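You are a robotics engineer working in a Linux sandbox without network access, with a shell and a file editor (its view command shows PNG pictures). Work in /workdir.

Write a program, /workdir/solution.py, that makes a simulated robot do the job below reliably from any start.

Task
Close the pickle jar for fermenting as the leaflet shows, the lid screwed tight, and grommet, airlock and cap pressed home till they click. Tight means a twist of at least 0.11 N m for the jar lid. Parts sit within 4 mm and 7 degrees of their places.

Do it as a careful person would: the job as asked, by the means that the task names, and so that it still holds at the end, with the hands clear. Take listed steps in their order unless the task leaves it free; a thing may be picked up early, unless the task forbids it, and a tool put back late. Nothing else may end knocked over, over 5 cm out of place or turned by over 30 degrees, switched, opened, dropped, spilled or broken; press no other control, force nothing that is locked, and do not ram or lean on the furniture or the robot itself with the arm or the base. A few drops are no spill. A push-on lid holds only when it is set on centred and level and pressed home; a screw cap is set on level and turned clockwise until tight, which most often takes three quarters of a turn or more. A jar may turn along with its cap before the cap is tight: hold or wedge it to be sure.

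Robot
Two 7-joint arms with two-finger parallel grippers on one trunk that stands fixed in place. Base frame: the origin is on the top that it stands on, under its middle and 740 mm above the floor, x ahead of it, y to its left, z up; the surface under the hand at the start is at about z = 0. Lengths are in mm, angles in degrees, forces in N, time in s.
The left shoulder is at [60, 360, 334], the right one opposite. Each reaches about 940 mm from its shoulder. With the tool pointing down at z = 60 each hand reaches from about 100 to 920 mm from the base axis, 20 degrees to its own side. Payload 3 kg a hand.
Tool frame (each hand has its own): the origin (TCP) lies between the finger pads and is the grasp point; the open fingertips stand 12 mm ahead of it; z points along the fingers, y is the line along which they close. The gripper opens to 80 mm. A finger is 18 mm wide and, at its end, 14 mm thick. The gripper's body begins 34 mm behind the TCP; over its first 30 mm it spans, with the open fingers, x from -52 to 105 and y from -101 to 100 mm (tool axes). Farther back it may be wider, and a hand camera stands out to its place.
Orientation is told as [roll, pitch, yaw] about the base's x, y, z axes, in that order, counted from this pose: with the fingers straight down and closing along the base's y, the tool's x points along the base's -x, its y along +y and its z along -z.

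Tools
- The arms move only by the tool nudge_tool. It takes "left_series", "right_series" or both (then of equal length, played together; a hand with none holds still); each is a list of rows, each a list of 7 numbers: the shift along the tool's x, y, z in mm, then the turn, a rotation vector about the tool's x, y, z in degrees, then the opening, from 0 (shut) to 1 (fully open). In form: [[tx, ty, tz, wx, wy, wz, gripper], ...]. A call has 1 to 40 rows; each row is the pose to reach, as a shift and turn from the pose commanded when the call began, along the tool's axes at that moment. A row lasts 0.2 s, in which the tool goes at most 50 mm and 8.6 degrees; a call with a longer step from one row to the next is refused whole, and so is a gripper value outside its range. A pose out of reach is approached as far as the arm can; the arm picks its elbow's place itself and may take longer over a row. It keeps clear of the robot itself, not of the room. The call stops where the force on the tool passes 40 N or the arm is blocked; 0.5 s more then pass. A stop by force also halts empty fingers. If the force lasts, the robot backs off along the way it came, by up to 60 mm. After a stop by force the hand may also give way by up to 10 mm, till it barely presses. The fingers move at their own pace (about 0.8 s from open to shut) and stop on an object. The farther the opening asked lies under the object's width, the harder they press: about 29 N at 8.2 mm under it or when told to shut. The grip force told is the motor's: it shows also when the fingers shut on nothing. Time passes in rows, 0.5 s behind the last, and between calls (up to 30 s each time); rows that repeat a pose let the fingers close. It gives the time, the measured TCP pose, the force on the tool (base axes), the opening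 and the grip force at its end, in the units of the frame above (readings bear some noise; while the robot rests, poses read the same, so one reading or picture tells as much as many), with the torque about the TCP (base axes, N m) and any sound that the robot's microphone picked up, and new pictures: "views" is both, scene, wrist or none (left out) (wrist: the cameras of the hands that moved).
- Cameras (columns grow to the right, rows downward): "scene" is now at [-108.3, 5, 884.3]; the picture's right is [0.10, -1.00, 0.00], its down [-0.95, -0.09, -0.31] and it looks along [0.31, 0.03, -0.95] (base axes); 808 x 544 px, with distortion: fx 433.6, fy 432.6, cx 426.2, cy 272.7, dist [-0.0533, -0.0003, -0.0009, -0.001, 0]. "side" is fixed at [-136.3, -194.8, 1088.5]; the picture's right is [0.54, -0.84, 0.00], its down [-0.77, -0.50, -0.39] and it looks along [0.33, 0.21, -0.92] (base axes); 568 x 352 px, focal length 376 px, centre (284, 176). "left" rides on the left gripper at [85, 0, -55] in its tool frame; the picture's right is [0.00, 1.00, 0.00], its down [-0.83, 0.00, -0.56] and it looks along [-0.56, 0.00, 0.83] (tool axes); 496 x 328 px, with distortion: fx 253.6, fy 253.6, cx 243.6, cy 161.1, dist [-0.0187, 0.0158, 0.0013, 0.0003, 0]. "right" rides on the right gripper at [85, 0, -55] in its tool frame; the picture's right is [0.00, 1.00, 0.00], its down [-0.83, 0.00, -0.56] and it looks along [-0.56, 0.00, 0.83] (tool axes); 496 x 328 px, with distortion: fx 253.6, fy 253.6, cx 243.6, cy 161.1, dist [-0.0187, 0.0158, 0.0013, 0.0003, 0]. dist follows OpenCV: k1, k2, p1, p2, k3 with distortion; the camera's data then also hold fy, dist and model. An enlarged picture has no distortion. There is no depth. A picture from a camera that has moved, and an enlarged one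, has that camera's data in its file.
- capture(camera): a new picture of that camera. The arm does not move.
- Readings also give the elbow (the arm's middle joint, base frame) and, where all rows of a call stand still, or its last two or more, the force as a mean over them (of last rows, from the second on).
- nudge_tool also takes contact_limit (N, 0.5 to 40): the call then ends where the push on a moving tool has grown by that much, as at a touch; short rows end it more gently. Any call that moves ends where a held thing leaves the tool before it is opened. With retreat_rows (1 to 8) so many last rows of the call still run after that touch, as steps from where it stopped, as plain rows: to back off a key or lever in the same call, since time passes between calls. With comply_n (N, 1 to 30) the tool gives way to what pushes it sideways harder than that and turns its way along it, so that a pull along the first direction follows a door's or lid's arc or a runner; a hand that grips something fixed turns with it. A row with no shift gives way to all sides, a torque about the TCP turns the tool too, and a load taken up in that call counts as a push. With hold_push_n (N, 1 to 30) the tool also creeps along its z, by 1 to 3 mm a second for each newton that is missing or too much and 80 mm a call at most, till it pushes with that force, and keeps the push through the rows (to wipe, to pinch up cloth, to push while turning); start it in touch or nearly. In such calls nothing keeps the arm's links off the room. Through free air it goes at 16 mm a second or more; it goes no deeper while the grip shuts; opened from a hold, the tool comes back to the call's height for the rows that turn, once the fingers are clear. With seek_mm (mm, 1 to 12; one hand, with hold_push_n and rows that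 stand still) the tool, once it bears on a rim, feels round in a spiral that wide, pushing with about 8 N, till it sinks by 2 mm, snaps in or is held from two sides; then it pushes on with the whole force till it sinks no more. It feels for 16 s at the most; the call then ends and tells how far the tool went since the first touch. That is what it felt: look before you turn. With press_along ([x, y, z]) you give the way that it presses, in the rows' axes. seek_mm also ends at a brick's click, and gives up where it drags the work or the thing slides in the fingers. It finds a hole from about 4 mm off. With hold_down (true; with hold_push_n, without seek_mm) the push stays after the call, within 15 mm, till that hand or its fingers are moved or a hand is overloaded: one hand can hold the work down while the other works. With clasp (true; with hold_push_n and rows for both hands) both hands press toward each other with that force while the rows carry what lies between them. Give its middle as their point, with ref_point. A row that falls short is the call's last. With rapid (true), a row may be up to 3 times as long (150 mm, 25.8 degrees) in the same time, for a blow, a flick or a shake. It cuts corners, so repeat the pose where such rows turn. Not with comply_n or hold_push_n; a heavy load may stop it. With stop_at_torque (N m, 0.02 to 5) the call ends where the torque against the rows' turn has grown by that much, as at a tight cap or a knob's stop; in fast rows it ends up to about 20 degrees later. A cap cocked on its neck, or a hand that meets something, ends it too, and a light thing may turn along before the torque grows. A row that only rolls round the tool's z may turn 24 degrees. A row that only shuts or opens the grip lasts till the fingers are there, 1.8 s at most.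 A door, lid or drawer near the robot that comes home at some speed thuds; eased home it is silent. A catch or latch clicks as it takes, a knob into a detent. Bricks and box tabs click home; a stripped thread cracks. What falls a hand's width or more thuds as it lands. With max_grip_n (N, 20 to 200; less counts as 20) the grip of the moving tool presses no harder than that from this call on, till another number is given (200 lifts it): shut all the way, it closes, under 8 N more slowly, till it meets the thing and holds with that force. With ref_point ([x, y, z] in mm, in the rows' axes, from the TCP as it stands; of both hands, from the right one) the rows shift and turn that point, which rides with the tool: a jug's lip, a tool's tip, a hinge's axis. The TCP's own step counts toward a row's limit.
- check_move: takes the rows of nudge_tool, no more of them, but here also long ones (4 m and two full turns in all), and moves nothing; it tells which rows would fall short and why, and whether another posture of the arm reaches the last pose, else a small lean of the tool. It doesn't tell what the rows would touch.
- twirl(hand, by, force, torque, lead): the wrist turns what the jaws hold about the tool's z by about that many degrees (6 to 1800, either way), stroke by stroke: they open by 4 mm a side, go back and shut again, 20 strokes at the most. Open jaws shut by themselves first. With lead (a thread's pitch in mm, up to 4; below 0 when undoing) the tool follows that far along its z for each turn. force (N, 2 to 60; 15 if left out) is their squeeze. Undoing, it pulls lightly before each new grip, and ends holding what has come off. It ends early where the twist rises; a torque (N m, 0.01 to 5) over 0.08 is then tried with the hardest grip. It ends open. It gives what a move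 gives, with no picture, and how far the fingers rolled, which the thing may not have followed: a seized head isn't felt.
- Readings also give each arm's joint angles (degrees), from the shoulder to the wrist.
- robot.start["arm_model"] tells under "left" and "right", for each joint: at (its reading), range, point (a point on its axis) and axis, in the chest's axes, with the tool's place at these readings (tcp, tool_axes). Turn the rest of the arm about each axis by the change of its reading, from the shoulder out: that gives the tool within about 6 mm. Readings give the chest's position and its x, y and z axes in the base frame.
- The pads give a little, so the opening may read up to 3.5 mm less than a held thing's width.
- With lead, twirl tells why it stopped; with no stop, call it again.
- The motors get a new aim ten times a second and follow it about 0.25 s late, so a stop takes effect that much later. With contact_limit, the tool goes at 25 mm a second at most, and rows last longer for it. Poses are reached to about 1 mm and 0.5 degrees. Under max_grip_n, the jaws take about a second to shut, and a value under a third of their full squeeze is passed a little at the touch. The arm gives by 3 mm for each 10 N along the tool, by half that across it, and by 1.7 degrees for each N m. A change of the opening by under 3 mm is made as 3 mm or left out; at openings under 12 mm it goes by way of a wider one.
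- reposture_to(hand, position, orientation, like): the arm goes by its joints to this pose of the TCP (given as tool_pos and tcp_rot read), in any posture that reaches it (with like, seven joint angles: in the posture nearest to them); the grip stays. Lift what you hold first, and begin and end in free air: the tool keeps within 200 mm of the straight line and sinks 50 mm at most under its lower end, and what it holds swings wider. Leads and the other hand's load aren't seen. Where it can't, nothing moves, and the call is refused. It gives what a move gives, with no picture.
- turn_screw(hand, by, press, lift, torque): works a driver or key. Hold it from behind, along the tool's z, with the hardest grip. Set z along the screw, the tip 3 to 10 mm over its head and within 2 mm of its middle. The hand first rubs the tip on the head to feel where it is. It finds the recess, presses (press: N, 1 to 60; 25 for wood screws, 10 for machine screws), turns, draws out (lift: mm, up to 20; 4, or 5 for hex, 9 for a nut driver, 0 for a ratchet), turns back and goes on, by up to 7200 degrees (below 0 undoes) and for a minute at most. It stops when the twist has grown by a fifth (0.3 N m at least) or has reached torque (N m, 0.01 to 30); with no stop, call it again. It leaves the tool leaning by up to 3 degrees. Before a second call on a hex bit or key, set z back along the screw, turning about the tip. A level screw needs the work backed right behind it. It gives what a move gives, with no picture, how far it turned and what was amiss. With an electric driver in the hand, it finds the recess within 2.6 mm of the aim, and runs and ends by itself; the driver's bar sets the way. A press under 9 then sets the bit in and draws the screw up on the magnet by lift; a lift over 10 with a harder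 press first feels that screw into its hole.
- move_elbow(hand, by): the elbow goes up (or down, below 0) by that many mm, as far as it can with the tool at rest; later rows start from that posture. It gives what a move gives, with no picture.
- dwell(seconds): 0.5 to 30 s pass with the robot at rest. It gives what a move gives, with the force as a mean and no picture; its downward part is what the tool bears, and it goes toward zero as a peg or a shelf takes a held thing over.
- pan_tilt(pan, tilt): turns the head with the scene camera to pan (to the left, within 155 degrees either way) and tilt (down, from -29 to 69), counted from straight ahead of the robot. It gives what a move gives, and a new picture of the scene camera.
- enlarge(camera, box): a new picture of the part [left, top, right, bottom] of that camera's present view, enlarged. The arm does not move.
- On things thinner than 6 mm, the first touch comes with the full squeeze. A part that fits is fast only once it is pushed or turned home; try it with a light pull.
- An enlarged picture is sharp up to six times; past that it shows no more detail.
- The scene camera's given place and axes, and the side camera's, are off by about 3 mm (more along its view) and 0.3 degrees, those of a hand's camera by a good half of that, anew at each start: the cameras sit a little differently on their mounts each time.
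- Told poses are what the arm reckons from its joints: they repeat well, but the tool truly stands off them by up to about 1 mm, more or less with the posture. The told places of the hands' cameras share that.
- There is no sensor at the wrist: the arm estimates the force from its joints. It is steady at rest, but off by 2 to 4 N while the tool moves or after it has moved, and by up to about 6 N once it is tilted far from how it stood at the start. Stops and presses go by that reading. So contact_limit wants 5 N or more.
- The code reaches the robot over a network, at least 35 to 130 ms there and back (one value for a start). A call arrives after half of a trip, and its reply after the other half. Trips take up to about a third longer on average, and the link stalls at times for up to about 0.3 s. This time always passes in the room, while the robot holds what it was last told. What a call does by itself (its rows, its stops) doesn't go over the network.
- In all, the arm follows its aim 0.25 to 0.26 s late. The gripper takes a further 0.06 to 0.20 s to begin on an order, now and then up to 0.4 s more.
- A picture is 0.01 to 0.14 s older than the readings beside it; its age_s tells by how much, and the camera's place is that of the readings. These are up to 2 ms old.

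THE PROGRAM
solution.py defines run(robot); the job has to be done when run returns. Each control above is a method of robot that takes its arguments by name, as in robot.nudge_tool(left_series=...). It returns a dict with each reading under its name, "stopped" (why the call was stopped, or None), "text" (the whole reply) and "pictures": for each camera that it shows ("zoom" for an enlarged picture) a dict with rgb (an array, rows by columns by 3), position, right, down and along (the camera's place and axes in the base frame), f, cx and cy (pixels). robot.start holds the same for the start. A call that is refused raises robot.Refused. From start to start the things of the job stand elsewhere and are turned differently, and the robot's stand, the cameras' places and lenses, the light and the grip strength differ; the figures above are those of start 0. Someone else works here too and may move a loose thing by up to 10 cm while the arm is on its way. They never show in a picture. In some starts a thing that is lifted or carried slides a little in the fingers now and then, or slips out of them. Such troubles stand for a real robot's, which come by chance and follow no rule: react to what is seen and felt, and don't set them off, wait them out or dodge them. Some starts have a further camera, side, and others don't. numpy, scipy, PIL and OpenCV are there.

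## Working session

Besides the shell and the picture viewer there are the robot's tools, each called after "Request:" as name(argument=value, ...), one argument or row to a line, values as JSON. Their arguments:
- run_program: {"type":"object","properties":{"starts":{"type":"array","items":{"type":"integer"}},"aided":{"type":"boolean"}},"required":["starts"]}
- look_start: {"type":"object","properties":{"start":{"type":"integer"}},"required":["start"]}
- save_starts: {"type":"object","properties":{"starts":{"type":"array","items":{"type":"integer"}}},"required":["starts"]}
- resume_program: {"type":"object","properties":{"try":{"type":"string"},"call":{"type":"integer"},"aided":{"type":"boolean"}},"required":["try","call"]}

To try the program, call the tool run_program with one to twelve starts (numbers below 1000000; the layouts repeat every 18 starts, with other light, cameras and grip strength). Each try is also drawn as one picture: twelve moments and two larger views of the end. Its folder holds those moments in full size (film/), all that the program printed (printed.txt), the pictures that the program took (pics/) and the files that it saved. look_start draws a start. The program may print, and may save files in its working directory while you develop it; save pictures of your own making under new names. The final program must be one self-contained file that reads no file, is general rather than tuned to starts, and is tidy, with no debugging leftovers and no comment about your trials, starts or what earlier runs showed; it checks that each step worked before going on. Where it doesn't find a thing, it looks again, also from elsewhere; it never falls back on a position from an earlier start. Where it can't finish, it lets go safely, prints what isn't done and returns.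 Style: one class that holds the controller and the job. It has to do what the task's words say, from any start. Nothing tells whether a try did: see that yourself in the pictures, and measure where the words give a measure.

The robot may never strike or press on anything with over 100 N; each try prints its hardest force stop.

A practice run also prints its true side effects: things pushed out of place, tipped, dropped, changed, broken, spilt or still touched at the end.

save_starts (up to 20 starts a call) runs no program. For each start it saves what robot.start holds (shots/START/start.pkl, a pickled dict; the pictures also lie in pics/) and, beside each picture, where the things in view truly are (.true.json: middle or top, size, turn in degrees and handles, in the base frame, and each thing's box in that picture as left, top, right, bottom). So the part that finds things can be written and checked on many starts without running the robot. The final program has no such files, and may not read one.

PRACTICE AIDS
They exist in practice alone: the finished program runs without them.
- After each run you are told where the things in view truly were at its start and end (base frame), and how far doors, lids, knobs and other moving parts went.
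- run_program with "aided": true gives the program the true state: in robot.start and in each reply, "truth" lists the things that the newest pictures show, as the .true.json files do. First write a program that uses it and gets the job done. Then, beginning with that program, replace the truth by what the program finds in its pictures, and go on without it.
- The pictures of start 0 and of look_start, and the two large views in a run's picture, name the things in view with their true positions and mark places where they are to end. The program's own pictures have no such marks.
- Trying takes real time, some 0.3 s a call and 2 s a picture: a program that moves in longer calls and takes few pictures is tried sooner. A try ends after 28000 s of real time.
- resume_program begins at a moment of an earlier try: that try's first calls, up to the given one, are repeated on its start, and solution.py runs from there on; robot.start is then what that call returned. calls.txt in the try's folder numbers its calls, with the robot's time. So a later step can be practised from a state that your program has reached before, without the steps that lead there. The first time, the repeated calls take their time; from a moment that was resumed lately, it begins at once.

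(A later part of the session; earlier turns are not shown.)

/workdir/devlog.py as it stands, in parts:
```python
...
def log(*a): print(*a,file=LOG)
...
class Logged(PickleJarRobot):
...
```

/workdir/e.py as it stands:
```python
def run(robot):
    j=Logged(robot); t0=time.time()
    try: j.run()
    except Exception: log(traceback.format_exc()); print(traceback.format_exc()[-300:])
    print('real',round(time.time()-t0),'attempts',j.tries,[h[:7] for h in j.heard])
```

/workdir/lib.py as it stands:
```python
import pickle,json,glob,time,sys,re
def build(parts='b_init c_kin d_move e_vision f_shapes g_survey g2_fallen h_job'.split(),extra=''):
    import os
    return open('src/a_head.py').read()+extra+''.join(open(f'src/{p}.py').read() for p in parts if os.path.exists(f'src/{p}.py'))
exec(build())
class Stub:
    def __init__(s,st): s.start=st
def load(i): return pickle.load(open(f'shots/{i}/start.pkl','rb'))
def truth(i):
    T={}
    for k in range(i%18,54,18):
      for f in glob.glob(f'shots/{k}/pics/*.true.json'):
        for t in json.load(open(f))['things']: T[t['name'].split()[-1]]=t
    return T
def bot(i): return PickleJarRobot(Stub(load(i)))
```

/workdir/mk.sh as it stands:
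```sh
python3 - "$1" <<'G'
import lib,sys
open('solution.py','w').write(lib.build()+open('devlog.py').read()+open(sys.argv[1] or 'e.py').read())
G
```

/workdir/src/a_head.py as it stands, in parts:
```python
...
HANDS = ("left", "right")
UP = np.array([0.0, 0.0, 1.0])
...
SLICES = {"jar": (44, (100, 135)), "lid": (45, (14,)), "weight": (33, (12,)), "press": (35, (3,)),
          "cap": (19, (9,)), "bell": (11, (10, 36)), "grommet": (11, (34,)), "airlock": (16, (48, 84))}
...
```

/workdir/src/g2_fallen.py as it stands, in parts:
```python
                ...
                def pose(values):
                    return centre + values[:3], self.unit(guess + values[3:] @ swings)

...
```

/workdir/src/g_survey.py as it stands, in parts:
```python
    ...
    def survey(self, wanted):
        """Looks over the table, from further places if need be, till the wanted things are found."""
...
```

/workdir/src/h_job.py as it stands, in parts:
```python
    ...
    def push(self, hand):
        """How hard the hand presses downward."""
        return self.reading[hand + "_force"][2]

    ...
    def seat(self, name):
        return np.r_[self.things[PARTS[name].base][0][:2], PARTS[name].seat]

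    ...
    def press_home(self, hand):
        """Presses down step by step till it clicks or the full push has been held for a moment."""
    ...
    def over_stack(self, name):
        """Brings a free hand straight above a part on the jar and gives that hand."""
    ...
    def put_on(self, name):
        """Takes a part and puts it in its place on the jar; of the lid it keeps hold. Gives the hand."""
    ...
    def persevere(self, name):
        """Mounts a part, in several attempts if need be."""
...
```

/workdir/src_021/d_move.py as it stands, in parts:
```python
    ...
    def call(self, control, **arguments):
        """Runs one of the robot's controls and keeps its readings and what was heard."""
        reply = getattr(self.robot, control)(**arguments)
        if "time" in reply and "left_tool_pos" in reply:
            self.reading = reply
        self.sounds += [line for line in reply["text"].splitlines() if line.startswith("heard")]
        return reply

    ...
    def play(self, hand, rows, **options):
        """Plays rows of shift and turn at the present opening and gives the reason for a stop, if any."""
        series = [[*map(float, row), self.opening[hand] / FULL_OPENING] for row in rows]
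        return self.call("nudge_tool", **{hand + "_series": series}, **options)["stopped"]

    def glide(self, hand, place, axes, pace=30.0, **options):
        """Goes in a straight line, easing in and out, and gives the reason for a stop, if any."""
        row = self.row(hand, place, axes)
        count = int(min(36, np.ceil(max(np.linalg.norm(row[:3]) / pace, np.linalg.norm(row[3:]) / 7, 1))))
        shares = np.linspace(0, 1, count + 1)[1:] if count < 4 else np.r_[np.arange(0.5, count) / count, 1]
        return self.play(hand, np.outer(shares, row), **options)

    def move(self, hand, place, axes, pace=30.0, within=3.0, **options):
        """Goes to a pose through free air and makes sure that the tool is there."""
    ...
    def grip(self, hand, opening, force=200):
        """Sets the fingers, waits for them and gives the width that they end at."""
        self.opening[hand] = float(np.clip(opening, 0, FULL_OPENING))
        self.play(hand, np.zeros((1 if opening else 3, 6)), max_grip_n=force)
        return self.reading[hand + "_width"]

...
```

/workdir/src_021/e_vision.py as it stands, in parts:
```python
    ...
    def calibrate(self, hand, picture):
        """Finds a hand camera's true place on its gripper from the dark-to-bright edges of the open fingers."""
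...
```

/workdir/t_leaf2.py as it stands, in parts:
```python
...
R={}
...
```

```bash
cd /workdir && for s in 31 29; do echo "#### $s"; awk '/== tamp cap/{f=1} f' runs/022_start$s/log.txt | cut -c1-190 | head -30; done; python3 - <<'E'
import pickle,glob
f=sorted(glob.glob('runs/022_start31/fit*_cap.pkl'))
for g in f[-2:]:
    d=pickle.load(open(g,'rb')); print(g)
    for k in ('cap','airlock','bell','grommet','lid'): print('  ',{a:b for a,b in d['truth'][k].items() if a not in('box','handles')})
E
grep -h -i "pop" runs/0{0,1}*/printed.txt runs/0{0,1}*/log.txt 2>/dev/null | cut -c1-200 | head -20
```

```text
#### 31
== tamp cap
 534.0 nudge l [191.7, 18.7, 334.1] [0.0, -16.5, -119.8] F [-1.5, 0.0, 1.3] Mz -0.03 w 47.3 0.2   
 534.9 nudge l [190.2, 18.9, 399.6] [0.1, -16.6, -120.3] F [-0.6, -1.5, -0.8] Mz -0.09 w 47.3 0.1   
 536.4 repos l [190.4, 18.1, 399.4] [0.0, 0.1, -119.9] F [-0.4, 0.0, 0.0] Mz -0.01 w 47.3 0.1   
   plan ('left', 'park', 110.0, 'room', 61, [69.1, -34.9, 0.0, 141.9, 0.0, 73.0, -50.9])
 537.4 nudge l [190.4, 18.1, 399.4] [0.0, 0.0, -119.9] F [-0.5, 0.2, -0.1] Mz 0.0 w 58.5 0.1  {'max_grip_n': 200} 
 538.5 nudge l [190.7, 17.2, 321.1] [-0.1, 0.1, -119.9] F [-1.2, -0.1, -0.3] Mz 0.16 w 58.5 0.0   
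   FIT101 lid [190.6, 18.1, 157.0] moved [-0.0, 0.2, 0.0] lean 0.0 q 0.58 err [0.6, 0.1, 0.0] tilt 0
== inspect left cap
   FIT102 cap [190.4, 17.3, 253.4] moved [-0.2, -0.8, 0.4] lean 0.0 q 0.60 err [-0.6, -0.7, -1.1] tilt 0
 540.6 nudge l [190.7, 17.2, 321.3] [0.0, 0.1, -119.9] F [-0.9, -0.1, -0.1] Mz 0.15 w 0.0 27.0  {'max_grip_n': 200} 
 542.6 nudge l [191.1, 18.9, 288.3] [0.0, 0.1, -119.9] F [-1.6, -0.5, 0.0] Mz 0.23 w 0.0 27.1  {'contact_limit': 8} 
 543.4 nudge l [190.3, 18.5, 288.4] [0.0, 0.0, -119.9] F [-1.9, -0.5, 0.0] Mz 0.2 w 0.0 27.2  {'contact_limit': 8} 
 545.5 nudge l [190.7, 17.0, 280.3] [0.0, 0.0, -119.9] F [-1.4, -1.7, 2.6] Mz 0.16 w 0.0 27.2  {'contact_limit': 6} [": the force on the tool changed by as much as was asked; the commanded p
 546.6 nudge l [190.6, 17.9, 280.0] [0.0, 0.0, -119.9] F [-1.5, -1.2, 6.3] Mz 0.14 w 0.0 27.3   
 547.8 nudge l [190.8, 17.6, 279.8] [0.2, -0.1, -119.9] F [-1.9, -1.2, 13.0] Mz 0.12 w 0.0 27.2   
 548.9 nudge l [190.7, 17.1, 279.9] [0.2, -0.1, -119.9] F [-2.6, 0.0, 17.4] Mz 0.14 w 0.0 26.9   
 550.1 nudge l [190.8, 16.8, 279.8] [0.2, -0.1, -119.9] F [-3.4, 2.1, 22.3] Mz 0.14 w 0.0 27.7   
 551.2 nudge l [190.9, 16.7, 278.6] [0.3, -0.2, -119.9] F [-3.4, 2.0, 26.4] Mz 0.19 w 0.0 27.0   ['heard: snap, pop']
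 552.4 nudge l [191.3, 16.0, 278.4] [0.4, -0.2, -119.9] F [-4.2, 3.2, 33.7] Mz 0.15 w 0.0 27.5   
 553.1 nudge l [191.4, 16.0, 278.5] [0.4, -0.2, -119.9] F [-4.4, 4.1, 35.0] Mz 0.14 w 0.0 27.5   
 554.7 dwell r [-57.7, -683.6, 763.0] [-0.1, -0.1, -110.0] F [-0.9, 0.3, 0.3] Mz 0.09 w 30.9 0.1  {'seconds': 1.0} 
 556.2 nudge l [190.1, 19.1, 306.2] [-0.7, 0.3, -119.9] F [-1.8, -0.1, -0.6] Mz -0.05 w 0.0 27.4   
 557.2 nudge l [190.4, 17.3, 321.2] [0.1, 0.2, -119.9] F [-0.9, -0.2, 0.2] Mz -0.05 w 0.0 27.5   
 558.5 nudge l [190.4, 17.3, 321.2] [0.1, 0.2, -119.9] F [-0.9, -0.2, 0.2] Mz -0.06 w 57.5 0.1  {'max_grip_n': 200} 
== inspect left cap
   FIT103 cap [190.4, 17.4, 253.0] moved [-0.2, -0.7, 0.0] lean 0.0 q 0.59 err [-0.6, -0.6, -0.5] tilt 0
== retire
 559.6 nudge l [191.1, 17.8, 401.1] [-0.3, -0.1, -120.4] F [-0.3, 0.1, -1.7] Mz -0.17 w 57.5 0.0   
#### 29
== tamp cap
 471.0 nudge l [136.0, 15.3, 331.7] [0.3, -0.7, -119.6] F [0.7, -1.3, -0.2] Mz -0.07 w 47.2 0.2   
 472.0 nudge l [136.1, 15.9, 400.5] [0.0, -1.1, -120.1] F [1.2, -1.7, 0.2] Mz 0.04 w 47.2 0.0   
 472.7 repos l [136.3, 13.9, 400.1] [0.1, 0.1, -120.1] F [2.2, -1.7, 1.0] Mz -0.04 w 47.2 0.0   
   plan ('left', 'park', 80.0, 'room', 54, [77.6, -37.2, -0.0, 143.5, 0.0, 73.7, -42.4])
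 473.8 nudge l [136.4, 13.9, 400.1] [0.1, 0.1, -120.1] F [2.2, -1.8, 1.0] Mz -0.04 w 58.2 0.1  {'max_grip_n': 200} 
 474.9 nudge l [135.1, 14.0, 320.9] [0.1, 0.2, -120.1] F [1.2, -0.4, 1.5] Mz 0.1 w 58.2 0.1   
   FIT094 lid [136.7, 14.4, 157.0] moved [0.6, 0.3, 0.0] lean 0.0 q 0.61 err [0.7, -1.6, 0.0] tilt 0
== inspect left cap
   FIT095 cap [136.0, 13.7, 253.9] moved [-0.7, -0.8, 0.9] lean 0.0 q 0.61 err [0.0, -1.3, -0.6] tilt 0
 476.8 nudge l [135.1, 14.1, 321.2] [-0.3, -0.2, -120.1] F [1.2, 0.1, 0.9] Mz 0.09 w 0.0 33.7  {'max_grip_n': 200} 
 478.8 nudge l [137.2, 14.6, 287.5] [0.1, 0.2, -120.1] F [1.9, -1.7, 0.9] Mz 0.23 w 0.0 33.9  {'contact_limit': 8} 
 480.8 nudge l [137.5, 13.7, 280.5] [0.1, 0.2, -120.1] F [1.6, -0.7, 1.0] Mz -0.05 w 0.0 34.2  {'contact_limit': 6} [": the force on the tool changed by as much as was asked; the commanded p
 482.0 nudge l [137.4, 13.9, 280.4] [0.1, 0.2, -120.1] F [1.6, 0.0, 5.3] Mz 0.19 w 0.0 34.4   
 483.1 nudge l [137.5, 13.7, 280.1] [0.3, 0.0, -120.1] F [1.3, -0.3, 11.7] Mz 0.19 w 0.0 33.8   
 484.3 nudge l [137.2, 13.7, 279.1] [0.2, 0.0, -120.1] F [2.0, 1.2, 13.6] Mz 0.09 w 0.0 34.0   ['heard: snap']
 485.8 nudge l [134.4, 14.8, 314.8] [0.1, 0.2, -120.1] F [0.5, -0.1, -0.6] Mz 0.14 w 0.0 34.5   
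 486.6 nudge l [135.8, 13.9, 321.0] [0.1, 0.2, -120.1] F [2.0, -0.3, -0.3] Mz -0.1 w 0.0 33.9   
 487.9 nudge l [135.8, 13.9, 320.9] [0.4, 0.5, -120.0] F [1.3, -0.2, -1.0] Mz -0.03 w 58.2 0.1  {'max_grip_n': 200} 
== inspect left cap
   FIT096 cap [136.4, 14.2, 253.2] moved [-0.3, -0.2, 0.2] lean 0.0 q 0.62 err [0.4, -1.8, -0.3] tilt 0
== retire
 489.0 nudge l [135.9, 13.6, 400.0] [0.0, 0.1, -120.1] F [1.9, 0.4, 0.7] Mz -0.02 w 58.2 0.1   
runs/022_start31/fit102_cap.pkl
   {'name': 'dust cap', 'centre': [191.0, 18.0, 261.0], 'size': [38.0, 38.0, 13.0], 'yaw': -64.0, 'tilt': 0, 'foot_top_z': [255.0, 268.0]}
   {'name': 'airlock', 'centre': [190.0, 18.0, 222.0], 'size': [32.0, 32.0, 82.0], 'yaw': -110.0, 'tilt': 0, 'foot_top_z': [181.0, 263.0]}
   {'name': 'airlock bell', 'centre': [191.0, 18.0, 239.0], 'size': [22.0, 22.0, 43.0], 'yaw': -75.0, 'tilt': 0, 'foot_top_z': [217.0, 260.0]}
   {'name': 'rubber grommet', 'centre': [190.0, 18.0, 192.0], 'size': [23.0, 22.0, 19.0], 'yaw': 24.0, 'tilt': 0, 'foot_top_z': [182.0, 201.0]}
   {'name': 'jar lid', 'centre': [190.0, 18.0, 174.0], 'size': [91.0, 89.0, 34.0], 'yaw': 66.0, 'tilt': 0, 'foot_top_z': [157.0, 191.0]}
runs/022_start31/fit103_cap.pkl
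   {'name': 'dust cap', 'centre': [191.0, 18.0, 260.0], 'size': [38.0, 38.0, 13.0], 'yaw': -64.0, 'tilt': 0, 'foot_top_z': [253.0, 266.0]}
   {'name': 'airlock', 'centre': [191.0, 18.0, 222.0], 'size': [32.0, 32.0, 82.0], 'yaw': -110.0, 'tilt': 0, 'foot_top_z': [181.0, 263.0]}
   {'name': 'airlock bell', 'centre': [191.0, 18.0, 239.0], 'size': [22.0, 22.0, 43.0], 'yaw': -75.0, 'tilt': 0, 'foot_top_z': [217.0, 260.0]}
   {'name': 'rubber grommet', 'centre': [191.0, 18.0, 192.0], 'size': [23.0, 22.0, 19.0], 'yaw': 24.0, 'tilt': 0, 'foot_top_z': [182.0, 201.0]}
   {'name': 'jar lid', 'centre': [190.0, 18.0, 174.0], 'size': [91.0, 89.0, 34.0], 'yaw': 66.0, 'tilt': 0, 'foot_top_z': [157.0, 191.0]}
 381.2 nudge l [178.7, -1.3, 266.7] [0.1, -0.4, -120.1] F [-3.1, 4.7, 26.5] Mz -0.1 w 36.9 19.3  ['heard: snap, pop']
done 7 real 2134 ['snap', 'snap', 'snap, pop', 'snap']
done 7 real 1902 ['snap', 'snap', 'snap, pop', 'snap']
done 6 real 2344 ['snap', 'snap', 'pop', 'snap', 'snap, pop']
done 6 real 2264 ['snap', 'snap', 'snap, pop']
done 6 real 2996 ['snap', 'snap', 'snap', 'pop']
done 7 real 1562 ['snap', 'snap', 'snap', 'pop', 'snap']
 676.3 nudge r [194.1, 44.2, 267.3] [-0.2, -2.3, 120.1] F [-1.4, -5.0, 20.9] Mz 0.13 w 37.3 18.9  ['heard: snap, pop']
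 588.5 nudge l [146.4, -6.4, 261.9] [0.4, -0.8, -119.9] F [-0.3, 4.3, 24.5] Mz -0.01 w 37.6 18.9  ['heard: snap, pop']
 544.6 nudge l [176.4, 13.3, 268.7] [0.2, 0.3, -119.7] F [1.2, -1.8, 5.0] Mz 0.08 w 37.2 17.5  ['heard: pop']
 548.1 nudge l [176.4, 12.6, 267.3] [0.3, 0.0, -119.8] F [-2.6, -1.3, 16.2] Mz 0.19 w 37.2 17.6  ['heard: snap, pop']
 591.8 nudge r [191.5, 19.6, 266.3] [0.0, -2.6, 135.0] F [-4.8, -4.0, 27.0] Mz 0.2 w 37.1 19.2  ['heard: snap, pop']
 781.1 nudge r [161.1, 37.6, 265.4] [-0.4, -2.9, 120.0] F [0.4, -1.5, 11.4] Mz 0.03 w 37.1 20.1  ['heard: pop', 'hardest press of base, trunk or arm so far: 122 N']
 479.2 nudge l [146.5, -13.8, 267.2] [0.1, -0.8, -120.1] F [-0.4, 0.0, 8.0] Mz 0.21 w 37.3 19.6  ['heard: pop']
```

```bash
cd /workdir && cat > e4.py <<'E'
def zs(j):
    j.call('capture',camera=j.H); return {k:j.T[k]['centre'] for k in ('grommet','airlock','cap') if k in j.T}
def note(j,*a): log('@@',*a)
def tamp(j,method):
    hand=j.H=j.over_stack('cap'); hover,axes=j.pose(hand); j.sounds=[]
    place=j.seat('cap')+25*UP; j.grip(hand,0)
    j.move(hand,place+10*UP,axes,pace=8,within=0.8,contact_limit=8); j.glide(hand,place-4*UP,axes,pace=2,contact_limit=6)
    if method=='plain': j.press_home(hand)
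    else:
        for i in range(40):
            if j.sounds or j.push(hand)>33: break
            p,a=j.pose(hand); F=np.array(j.reading[hand+'_force'])
            if method=='small': j.glide(hand,p-0.6*UP,a)
            if method=='relief': j.glide(hand,p-1.5*UP+0.15*F*[1,1,0],a)
            if method=='comply': j.glide(hand,p-2*UP,a,pace=1,comply_n=1)
            if method=='hold': j.play(hand,np.zeros((5,6)),hold_push_n=min(30,8+3*i))
            if method=='hold' and i>9: break
    F=j.reading[hand+'_force']; j.move(hand,hover,axes,pace=12); j.grip(hand,58)
    note(j,'tamp',method,hand,F,j.sounds,zs(j))
def pull(j,limit):
    hand=j.H=j.over_stack('cap'); hover,axes=j.pose(hand); j.sounds=[]
    place=j.seat('cap')+14.5*UP
    j.move(hand,place+20*UP,axes,pace=8,within=0.8); j.move(hand,place,axes,pace=4,within=0.8); j.grip(hand,0,30)
    z0=j.pose(hand)[0][2]; f0=j.push(hand); R=[]; s0=list(j.sounds)
    for i in range(16):
        p,a=j.pose(hand); j.glide(hand,p+1.0*UP,a); R.append((round(j.pose(hand)[0][2]-z0,1),round(j.push(hand)-f0),len(j.sounds)))
        if R[-1][0]>4 or R[-1][1]<-limit: break
    T=zs(j); note(j,'pull',s0,R,j.sounds,T); j.sounds=[]
    if R[-1][0]>4:
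        j.glide(hand,place-2*UP,axes,pace=1,contact_limit=6)
    else: j.glide(hand,j.pose(hand)[0]-len(R)*UP,axes)
    j.grip(hand,50); j.move(hand,hover,axes,pace=12); note(j,'  back',j.sounds,zs(j)); return T
def run(robot):
    j=Logged(robot); t0=time.time()
    try:
        for hand in HANDS: j.calibrate(hand,robot.start["pictures"][hand])
        j.survey(SLICES)
        for name in ('lid','grommet','airlock','bell'):
            j.persevere(name); j.done.append(name)
        j.put_on('cap')
        tamp(j,'plain'); pull(j,6)
        for m in ('plain','small','relief','hold','comply'):
            tamp(j,m); pull(j,36)
    except Exception: log(traceback.format_exc()); print(traceback.format_exc()[-300:])
    print('real',round(time.time()-t0))
E
sh mk.sh e4.py; for s in 23 26; do echo "#### $s"; awk '/== pick_up airlock/{f=1} f' runs/022_start$s/log.txt | cut -c1-170 | head -20; done;  awk '/== insert airlock/{f=1} f' runs/022_start22/log.txt | cut -c1-170 | head -7
```

```text
#### 23
== pick_up airlock
 476.2 nudge l [114.3, -170.0, 270.3] [-0.3, -0.2, -119.9] F [1.6, 1.5, 0.9] Mz 0.07 w 37.6 0.1   
 477.8 nudge l [114.7, -169.8, 400.0] [0.1, 0.0, -119.9] F [2.1, -0.2, 0.7] Mz 0.09 w 37.6 0.0   
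 483.3 repos l [120.1, 698.6, 763.5] [0.0, 0.0, 80.2] F [1.4, -0.5, 2.1] Mz 0.09 w 37.6 0.0   
 488.4 repos r [89.3, 157.2, 400.2] [0.0, 0.1, 130.0] F [0.5, 1.2, 0.1] Mz -0.07 w 79.8 0.0   
   plan ('right', 'park', 80.0, 'room', 32, [-19.0, 21.4, 113.8, 116.3, -20.3, 73.7, -27.7])
 489.6 nudge r [89.6, 157.2, 400.2] [0.0, 0.1, 129.9] F [0.2, 1.3, 0.0] Mz -0.06 w 51.7 0.1  {'max_grip_n': 200} 
 492.3 nudge r [90.2, 158.1, 145.5] [0.0, 0.1, 129.9] F [-1.2, 2.0, 0.5] Mz -0.02 w 51.7 0.1   
   FIT080 airlock [91.1, 158.6, 8.0] moved [1.1, 1.1, 0.0] lean 0.0 q 0.57 err [0.1, 0.6, 0.0] tilt 0
 493.7 nudge r [90.3, 158.4, 102.0] [0.0, 0.1, 130.0] F [-1.4, 2.1, 0.1] Mz 0.01 w 51.7 0.0   
 494.4 nudge r [91.2, 158.2, 101.9] [0.0, 0.1, 129.9] F [-1.8, 2.2, 0.3] Mz -0.02 w 51.7 0.1   
   FIT081 airlock [90.6, 158.5, 8.0] moved [-0.4, -0.1, 0.0] lean 0.0 q 0.49 err [-0.4, 0.5, 0.0] tilt 0
 496.5 nudge r [91.3, 159.7, 76.7] [0.0, -0.4, 130.3] F [-0.8, 0.7, 0.9] Mz -0.06 w 51.7 0.0  {'contact_limit': 8} 
 498.4 nudge r [91.4, 159.7, 76.7] [0.0, -0.4, 130.3] F [-0.9, 0.7, 0.8] Mz -0.06 w 31.2 39.2  {'max_grip_n': 200} 
 500.0 nudge r [91.0, 159.6, 102.6] [0.0, -0.4, 130.3] F [-0.8, 2.3, -0.6] Mz -0.18 w 31.2 38.7   
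   FIT082 airlock [91.2, 159.4, 34.3] moved [-0.2, 0.3, 0.4] lean 0.2 q 0.48 err [0.2, 0.3, 0.3] tilt 0
== set_down
!! set_down RuntimeError('there is no free spot for the airlock')
!! mount RuntimeError('there is no free spot for the airlock')
== recover airlock
#### 26
== pick_up airlock
 333.4 nudge r [403.4, 225.9, 272.5] [-0.3, -24.0, 105.4] F [0.4, -0.7, 0.7] Mz -0.17 w 38.2 0.0   
 334.9 nudge r [403.7, 225.4, 399.8] [0.1, -23.9, 104.7] F [-0.1, -1.4, 0.1] Mz -0.12 w 38.2 0.0   
 337.6 repos r [382.9, -478.3, 763.3] [0.2, -0.1, -20.1] F [-1.3, -0.7, 1.3] Mz -0.3 w 38.2 0.1   
 340.6 repos l [259.2, 394.4, 400.2] [-0.1, 45.0, 10.0] F [0.0, -0.2, -0.8] Mz -0.19 w 50.5 0.1   
   plan ('left', 'park', 20.0, 'room', 27, [-9.9, -33.4, 0.0, 140.5, 0.1, 117.8, 0.1])
 341.5 nudge l [259.4, 394.5, 400.3] [-0.2, 44.9, 10.1] F [0.1, -0.1, -0.8] Mz -0.2 w 50.5 0.1  {'max_grip_n': 200} 
 344.2 nudge l [258.9, 394.3, 138.1] [0.1, 45.0, 9.8] F [-1.5, -0.5, -0.5] Mz -0.19 w 50.5 0.1   
   FIT061 airlock [241.2, 385.3, 8.0] moved [6.2, -4.7, 0.0] lean 0.0 q 0.74 err [-0.8, -0.7, 0.0] tilt 0
 345.5 nudge l [241.2, 385.9, 105.2] [0.2, 45.0, 10.3] F [-1.7, -1.3, 0.4] Mz -0.14 w 50.5 0.2   
   FIT062 airlock [241.3, 385.5, 8.0] moved [0.1, 0.2, 0.0] lean 0.0 q 0.69 err [-0.7, -0.5, 0.0] tilt 0
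 347.6 nudge l [241.2, 384.8, 78.8] [0.1, 45.1, 9.8] F [-2.3, -1.1, 0.4] Mz -0.13 w 50.5 0.1  {'contact_limit': 8} 
 349.2 nudge l [241.2, 384.8, 78.8] [0.1, 45.1, 9.8] F [-2.1, -1.1, 0.5] Mz -0.12 w 31.0 39.3  {'max_grip_n': 200} 
 350.8 nudge l [241.3, 385.1, 104.6] [0.1, 45.1, 9.8] F [-2.0, -1.6, -1.8] Mz -0.12 w 31.0 38.9   
   FIT063 airlock [241.5, 385.2, 33.9] moved [0.1, 0.0, 0.1] lean 0.1 q 0.70 err [0.5, -0.8, -0.1] tilt 0
== insert airlock
 354.4 nudge l [259.0, 394.7, 139.0] [0.0, 45.1, 10.2] F [-0.8, -2.1, -1.4] Mz -0.31 w 31.0 39.0   
 356.6 nudge l [258.0, 394.6, 400.0] [-0.2, 45.1, 10.1] F [-1.4, 0.2, 0.0] Mz -0.17 w 31.0 38.8   
   REFUSED reposture_to it found no way there; nothing moved
   REFUSED reposture_to it found no way there; nothing moved
== insert airlock
 364.5 nudge l [262.1, -252.0, 145.6] [-0.1, -0.1, -140.1] F [0.5, -1.4, -1.2] Mz 0.18 w 0.0 28.4 [36, 37, 40, 104, -31, 50, -50]  [': the held thing left the tool; the c
!! insert RuntimeError('the left hand does not get where it should (stopped in row 2 (left hand): the held thing left the tool; the commanded pose is now the measured one
!! mount RuntimeError('the left hand does not get where it should (stopped in row 2 (left hand): the held thing left the tool; the commanded pose is now the measured one)
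== recover airlock
 365.5 nudge l [262.0, -252.0, 145.4] [-0.1, -0.1, -140.1] F [0.6, -1.4, -1.2] Mz 0.18 w 10.0 0.2  {'max_grip_n': 200} 
 367.7 nudge l [262.6, -252.2, 400.4] [-0.1, -0.1, -140.1] F [-0.1, -1.6, -1.7] Mz 0.16 w 10.0 0.1   
```

Request:
run_program(
  starts=[31,51,32,29],
  aided=true,
)

```text
start 31: the program ran to its end; ended at 723 s after 573 calls; force stops 0; side effects: none; picture: runs/023_start31/film.png
truly, at the start (base frame, mm): pickle jar middle [193.0, 16.0, 85.0], turned -104.0 degrees; pickle press middle [282.0, 162.0, 20.0], turned -89.0 degrees; stoneware weight middle [129.0, -160.0, 15.0], turned -74.0 degrees; airlock bell middle [254.0, 242.0, 22.0], turned -85.0 degrees; jar lid middle [77.0, 210.0, 17.0], turned -124.0 degrees; rubber grommet middle [274.0, -169.0, 29.0], turned -121.0 degrees; airlock middle [243.0, -223.0, 49.0], turned -121.0 degrees; dust cap middle [230.0, -331.0, 7.0], turned -94.0 degrees; leaflet middle [487.0, 284.0, 133.0], turned -89.0 degrees
truly, at the end (base frame, mm): pickle jar middle [193.0, 21.0, 85.0], turned -122.0 degrees; stoneware weight middle [129.0, -160.0, 15.0], turned -74.0 degrees; jar lid middle [193.0, 21.0, 174.0], turned 52.0 degrees; rubber grommet middle [194.0, 21.0, 193.0], turned 25.0 degrees; airlock middle [194.0, 21.0, 224.0], turned -109.0 degrees; dust cap middle [194.0, 21.0, 261.0], turned -62.0 degrees; parts block middle [258.0, -197.0, 14.0], turned -121.0 degrees
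real 2599

start 51: the program ran to its end; ended at 668 s after 528 calls; force stops 0; side effects: none; picture: runs/023_start51/film.png
truly, at the start (base frame, mm): pickle jar middle [150.0, -20.0, 85.0], turned -83.0 degrees; pickle press middle [189.0, 96.0, 20.0], turned -95.0 degrees; stoneware weight middle [146.0, -186.0, 15.0], turned -116.0 degrees; airlock bell middle [186.0, 188.0, 22.0], turned -64.0 degrees; jar lid middle [67.0, 167.0, 17.0], turned -101.0 degrees; rubber grommet middle [268.0, -69.0, 29.0], turned -97.0 degrees; airlock middle [260.0, -130.0, 49.0], turned -97.0 degrees; dust cap middle [33.0, -178.0, 7.0], turned -97.0 degrees; leaflet middle [421.0, 373.0, 133.0], turned -103.0 degrees
truly, at the end (base frame, mm): pickle jar middle [152.0, -18.0, 85.0], turned -91.0 degrees; pickle press middle [189.0, 96.0, 20.0], turned -95.0 degrees; stoneware weight middle [146.0, -186.0, 15.0], turned -116.0 degrees; airlock bell middle [150.0, -17.0, 239.0], turned -70.0 degrees; jar lid middle [152.0, -18.0, 174.0], turned 82.0 degrees; rubber grommet middle [152.0, -18.0, 192.0], turned -98.0 degrees; airlock middle [152.0, -18.0, 222.0], turned -120.0 degrees; dust cap middle [152.0, -18.0, 261.0], turned -117.0 degrees; parts block middle [264.0, -100.0, 14.0], turned -97.0 degrees
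real 2405

start 32: the program ran to its end; ended at 733 s after 563 calls; force stops 1, the hardest at 40 N; side effects: none; picture: runs/023_start32/film.png
truly, at the start (base frame, mm): pickle jar middle [162.0, 33.0, 85.0], turned -85.0 degrees; pickle press middle [163.0, 199.0, 20.0], turned -97.0 degrees; stoneware weight middle [42.0, -109.0, 15.0], turned -121.0 degrees; airlock bell middle [237.0, 248.0, 22.0], turned -126.0 degrees; jar lid middle [12.0, 223.0, 17.0], turned -87.0 degrees; rubber grommet middle [204.0, -136.0, 29.0], turned -81.0 degrees; airlock middle [214.0, -198.0, 49.0], turned -81.0 degrees; dust cap middle [95.0, -209.0, 7.0], turned -107.0 degrees; leaflet middle [399.0, 167.0, 133.0], turned -97.0 degrees
truly, at the end (base frame, mm): pickle jar middle [164.0, 32.0, 85.0], turned -92.0 degrees; pickle press middle [163.0, 199.0, 20.0], turned -97.0 degrees; stoneware weight middle [42.0, -109.0, 15.0], turned -121.0 degrees; airlock bell middle [164.0, 32.0, 240.0], turned -28.0 degrees; jar lid middle [164.0, 32.0, 174.0], turned 4.0 degrees; rubber grommet middle [164.0, 32.0, 193.0], turned 22.0 degrees; airlock middle [164.0, 32.0, 224.0], turned -82.0 degrees; dust cap middle [164.0, 32.0, 261.0], turned -134.0 degrees; leaflet middle [399.0, 167.0, 133.0], turned -97.0 degrees; parts block middle [209.0, -168.0, 14.0], turned -81.0 degrees
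real 2707

start 29: the program ran to its end; ended at 751 s after 603 calls; force stops 2, the hardest at 40 N; side effects: none; picture: runs/023_start29/film.png
truly, at the start (base frame, mm): pickle jar middle [139.0, 13.0, 85.0], turned -110.0 degrees; pickle press middle [263.0, 139.0, 20.0], turned -118.0 degrees; stoneware weight middle [192.0, -204.0, 15.0], turned -88.0 degrees; airlock bell middle [286.0, 302.0, 22.0], turned -109.0 degrees; jar lid middle [98.0, 205.0, 17.0], turned -85.0 degrees; rubber grommet middle [331.0, -79.0, 29.0], turned -77.0 degrees; airlock middle [345.0, -139.0, 49.0], turned -77.0 degrees; dust cap middle [115.0, -172.0, 7.0], turned -106.0 degrees; leaflet middle [521.0, 239.0, 133.0], turned -92.0 degrees; parts block middle [338.0, -110.0, 14.0], turned -77.0 degrees
truly, at the end (base frame, mm): pickle jar middle [137.0, 14.0, 85.0], turned -113.0 degrees; pickle press middle [263.0, 139.0, 20.0], turned -118.0 degrees; stoneware weight middle [192.0, -204.0, 15.0], turned -88.0 degrees; jar lid middle [137.0, 14.0, 174.0], turned 53.0 degrees; rubber grommet middle [137.0, 14.0, 193.0], turned -97.0 degrees; airlock middle [137.0, 14.0, 224.0], turned -42.0 degrees; dust cap middle [137.0, 14.0, 261.0], turned -79.0 degrees; parts block middle [338.0, -110.0, 14.0], turned -77.0 degrees
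real 2819
```

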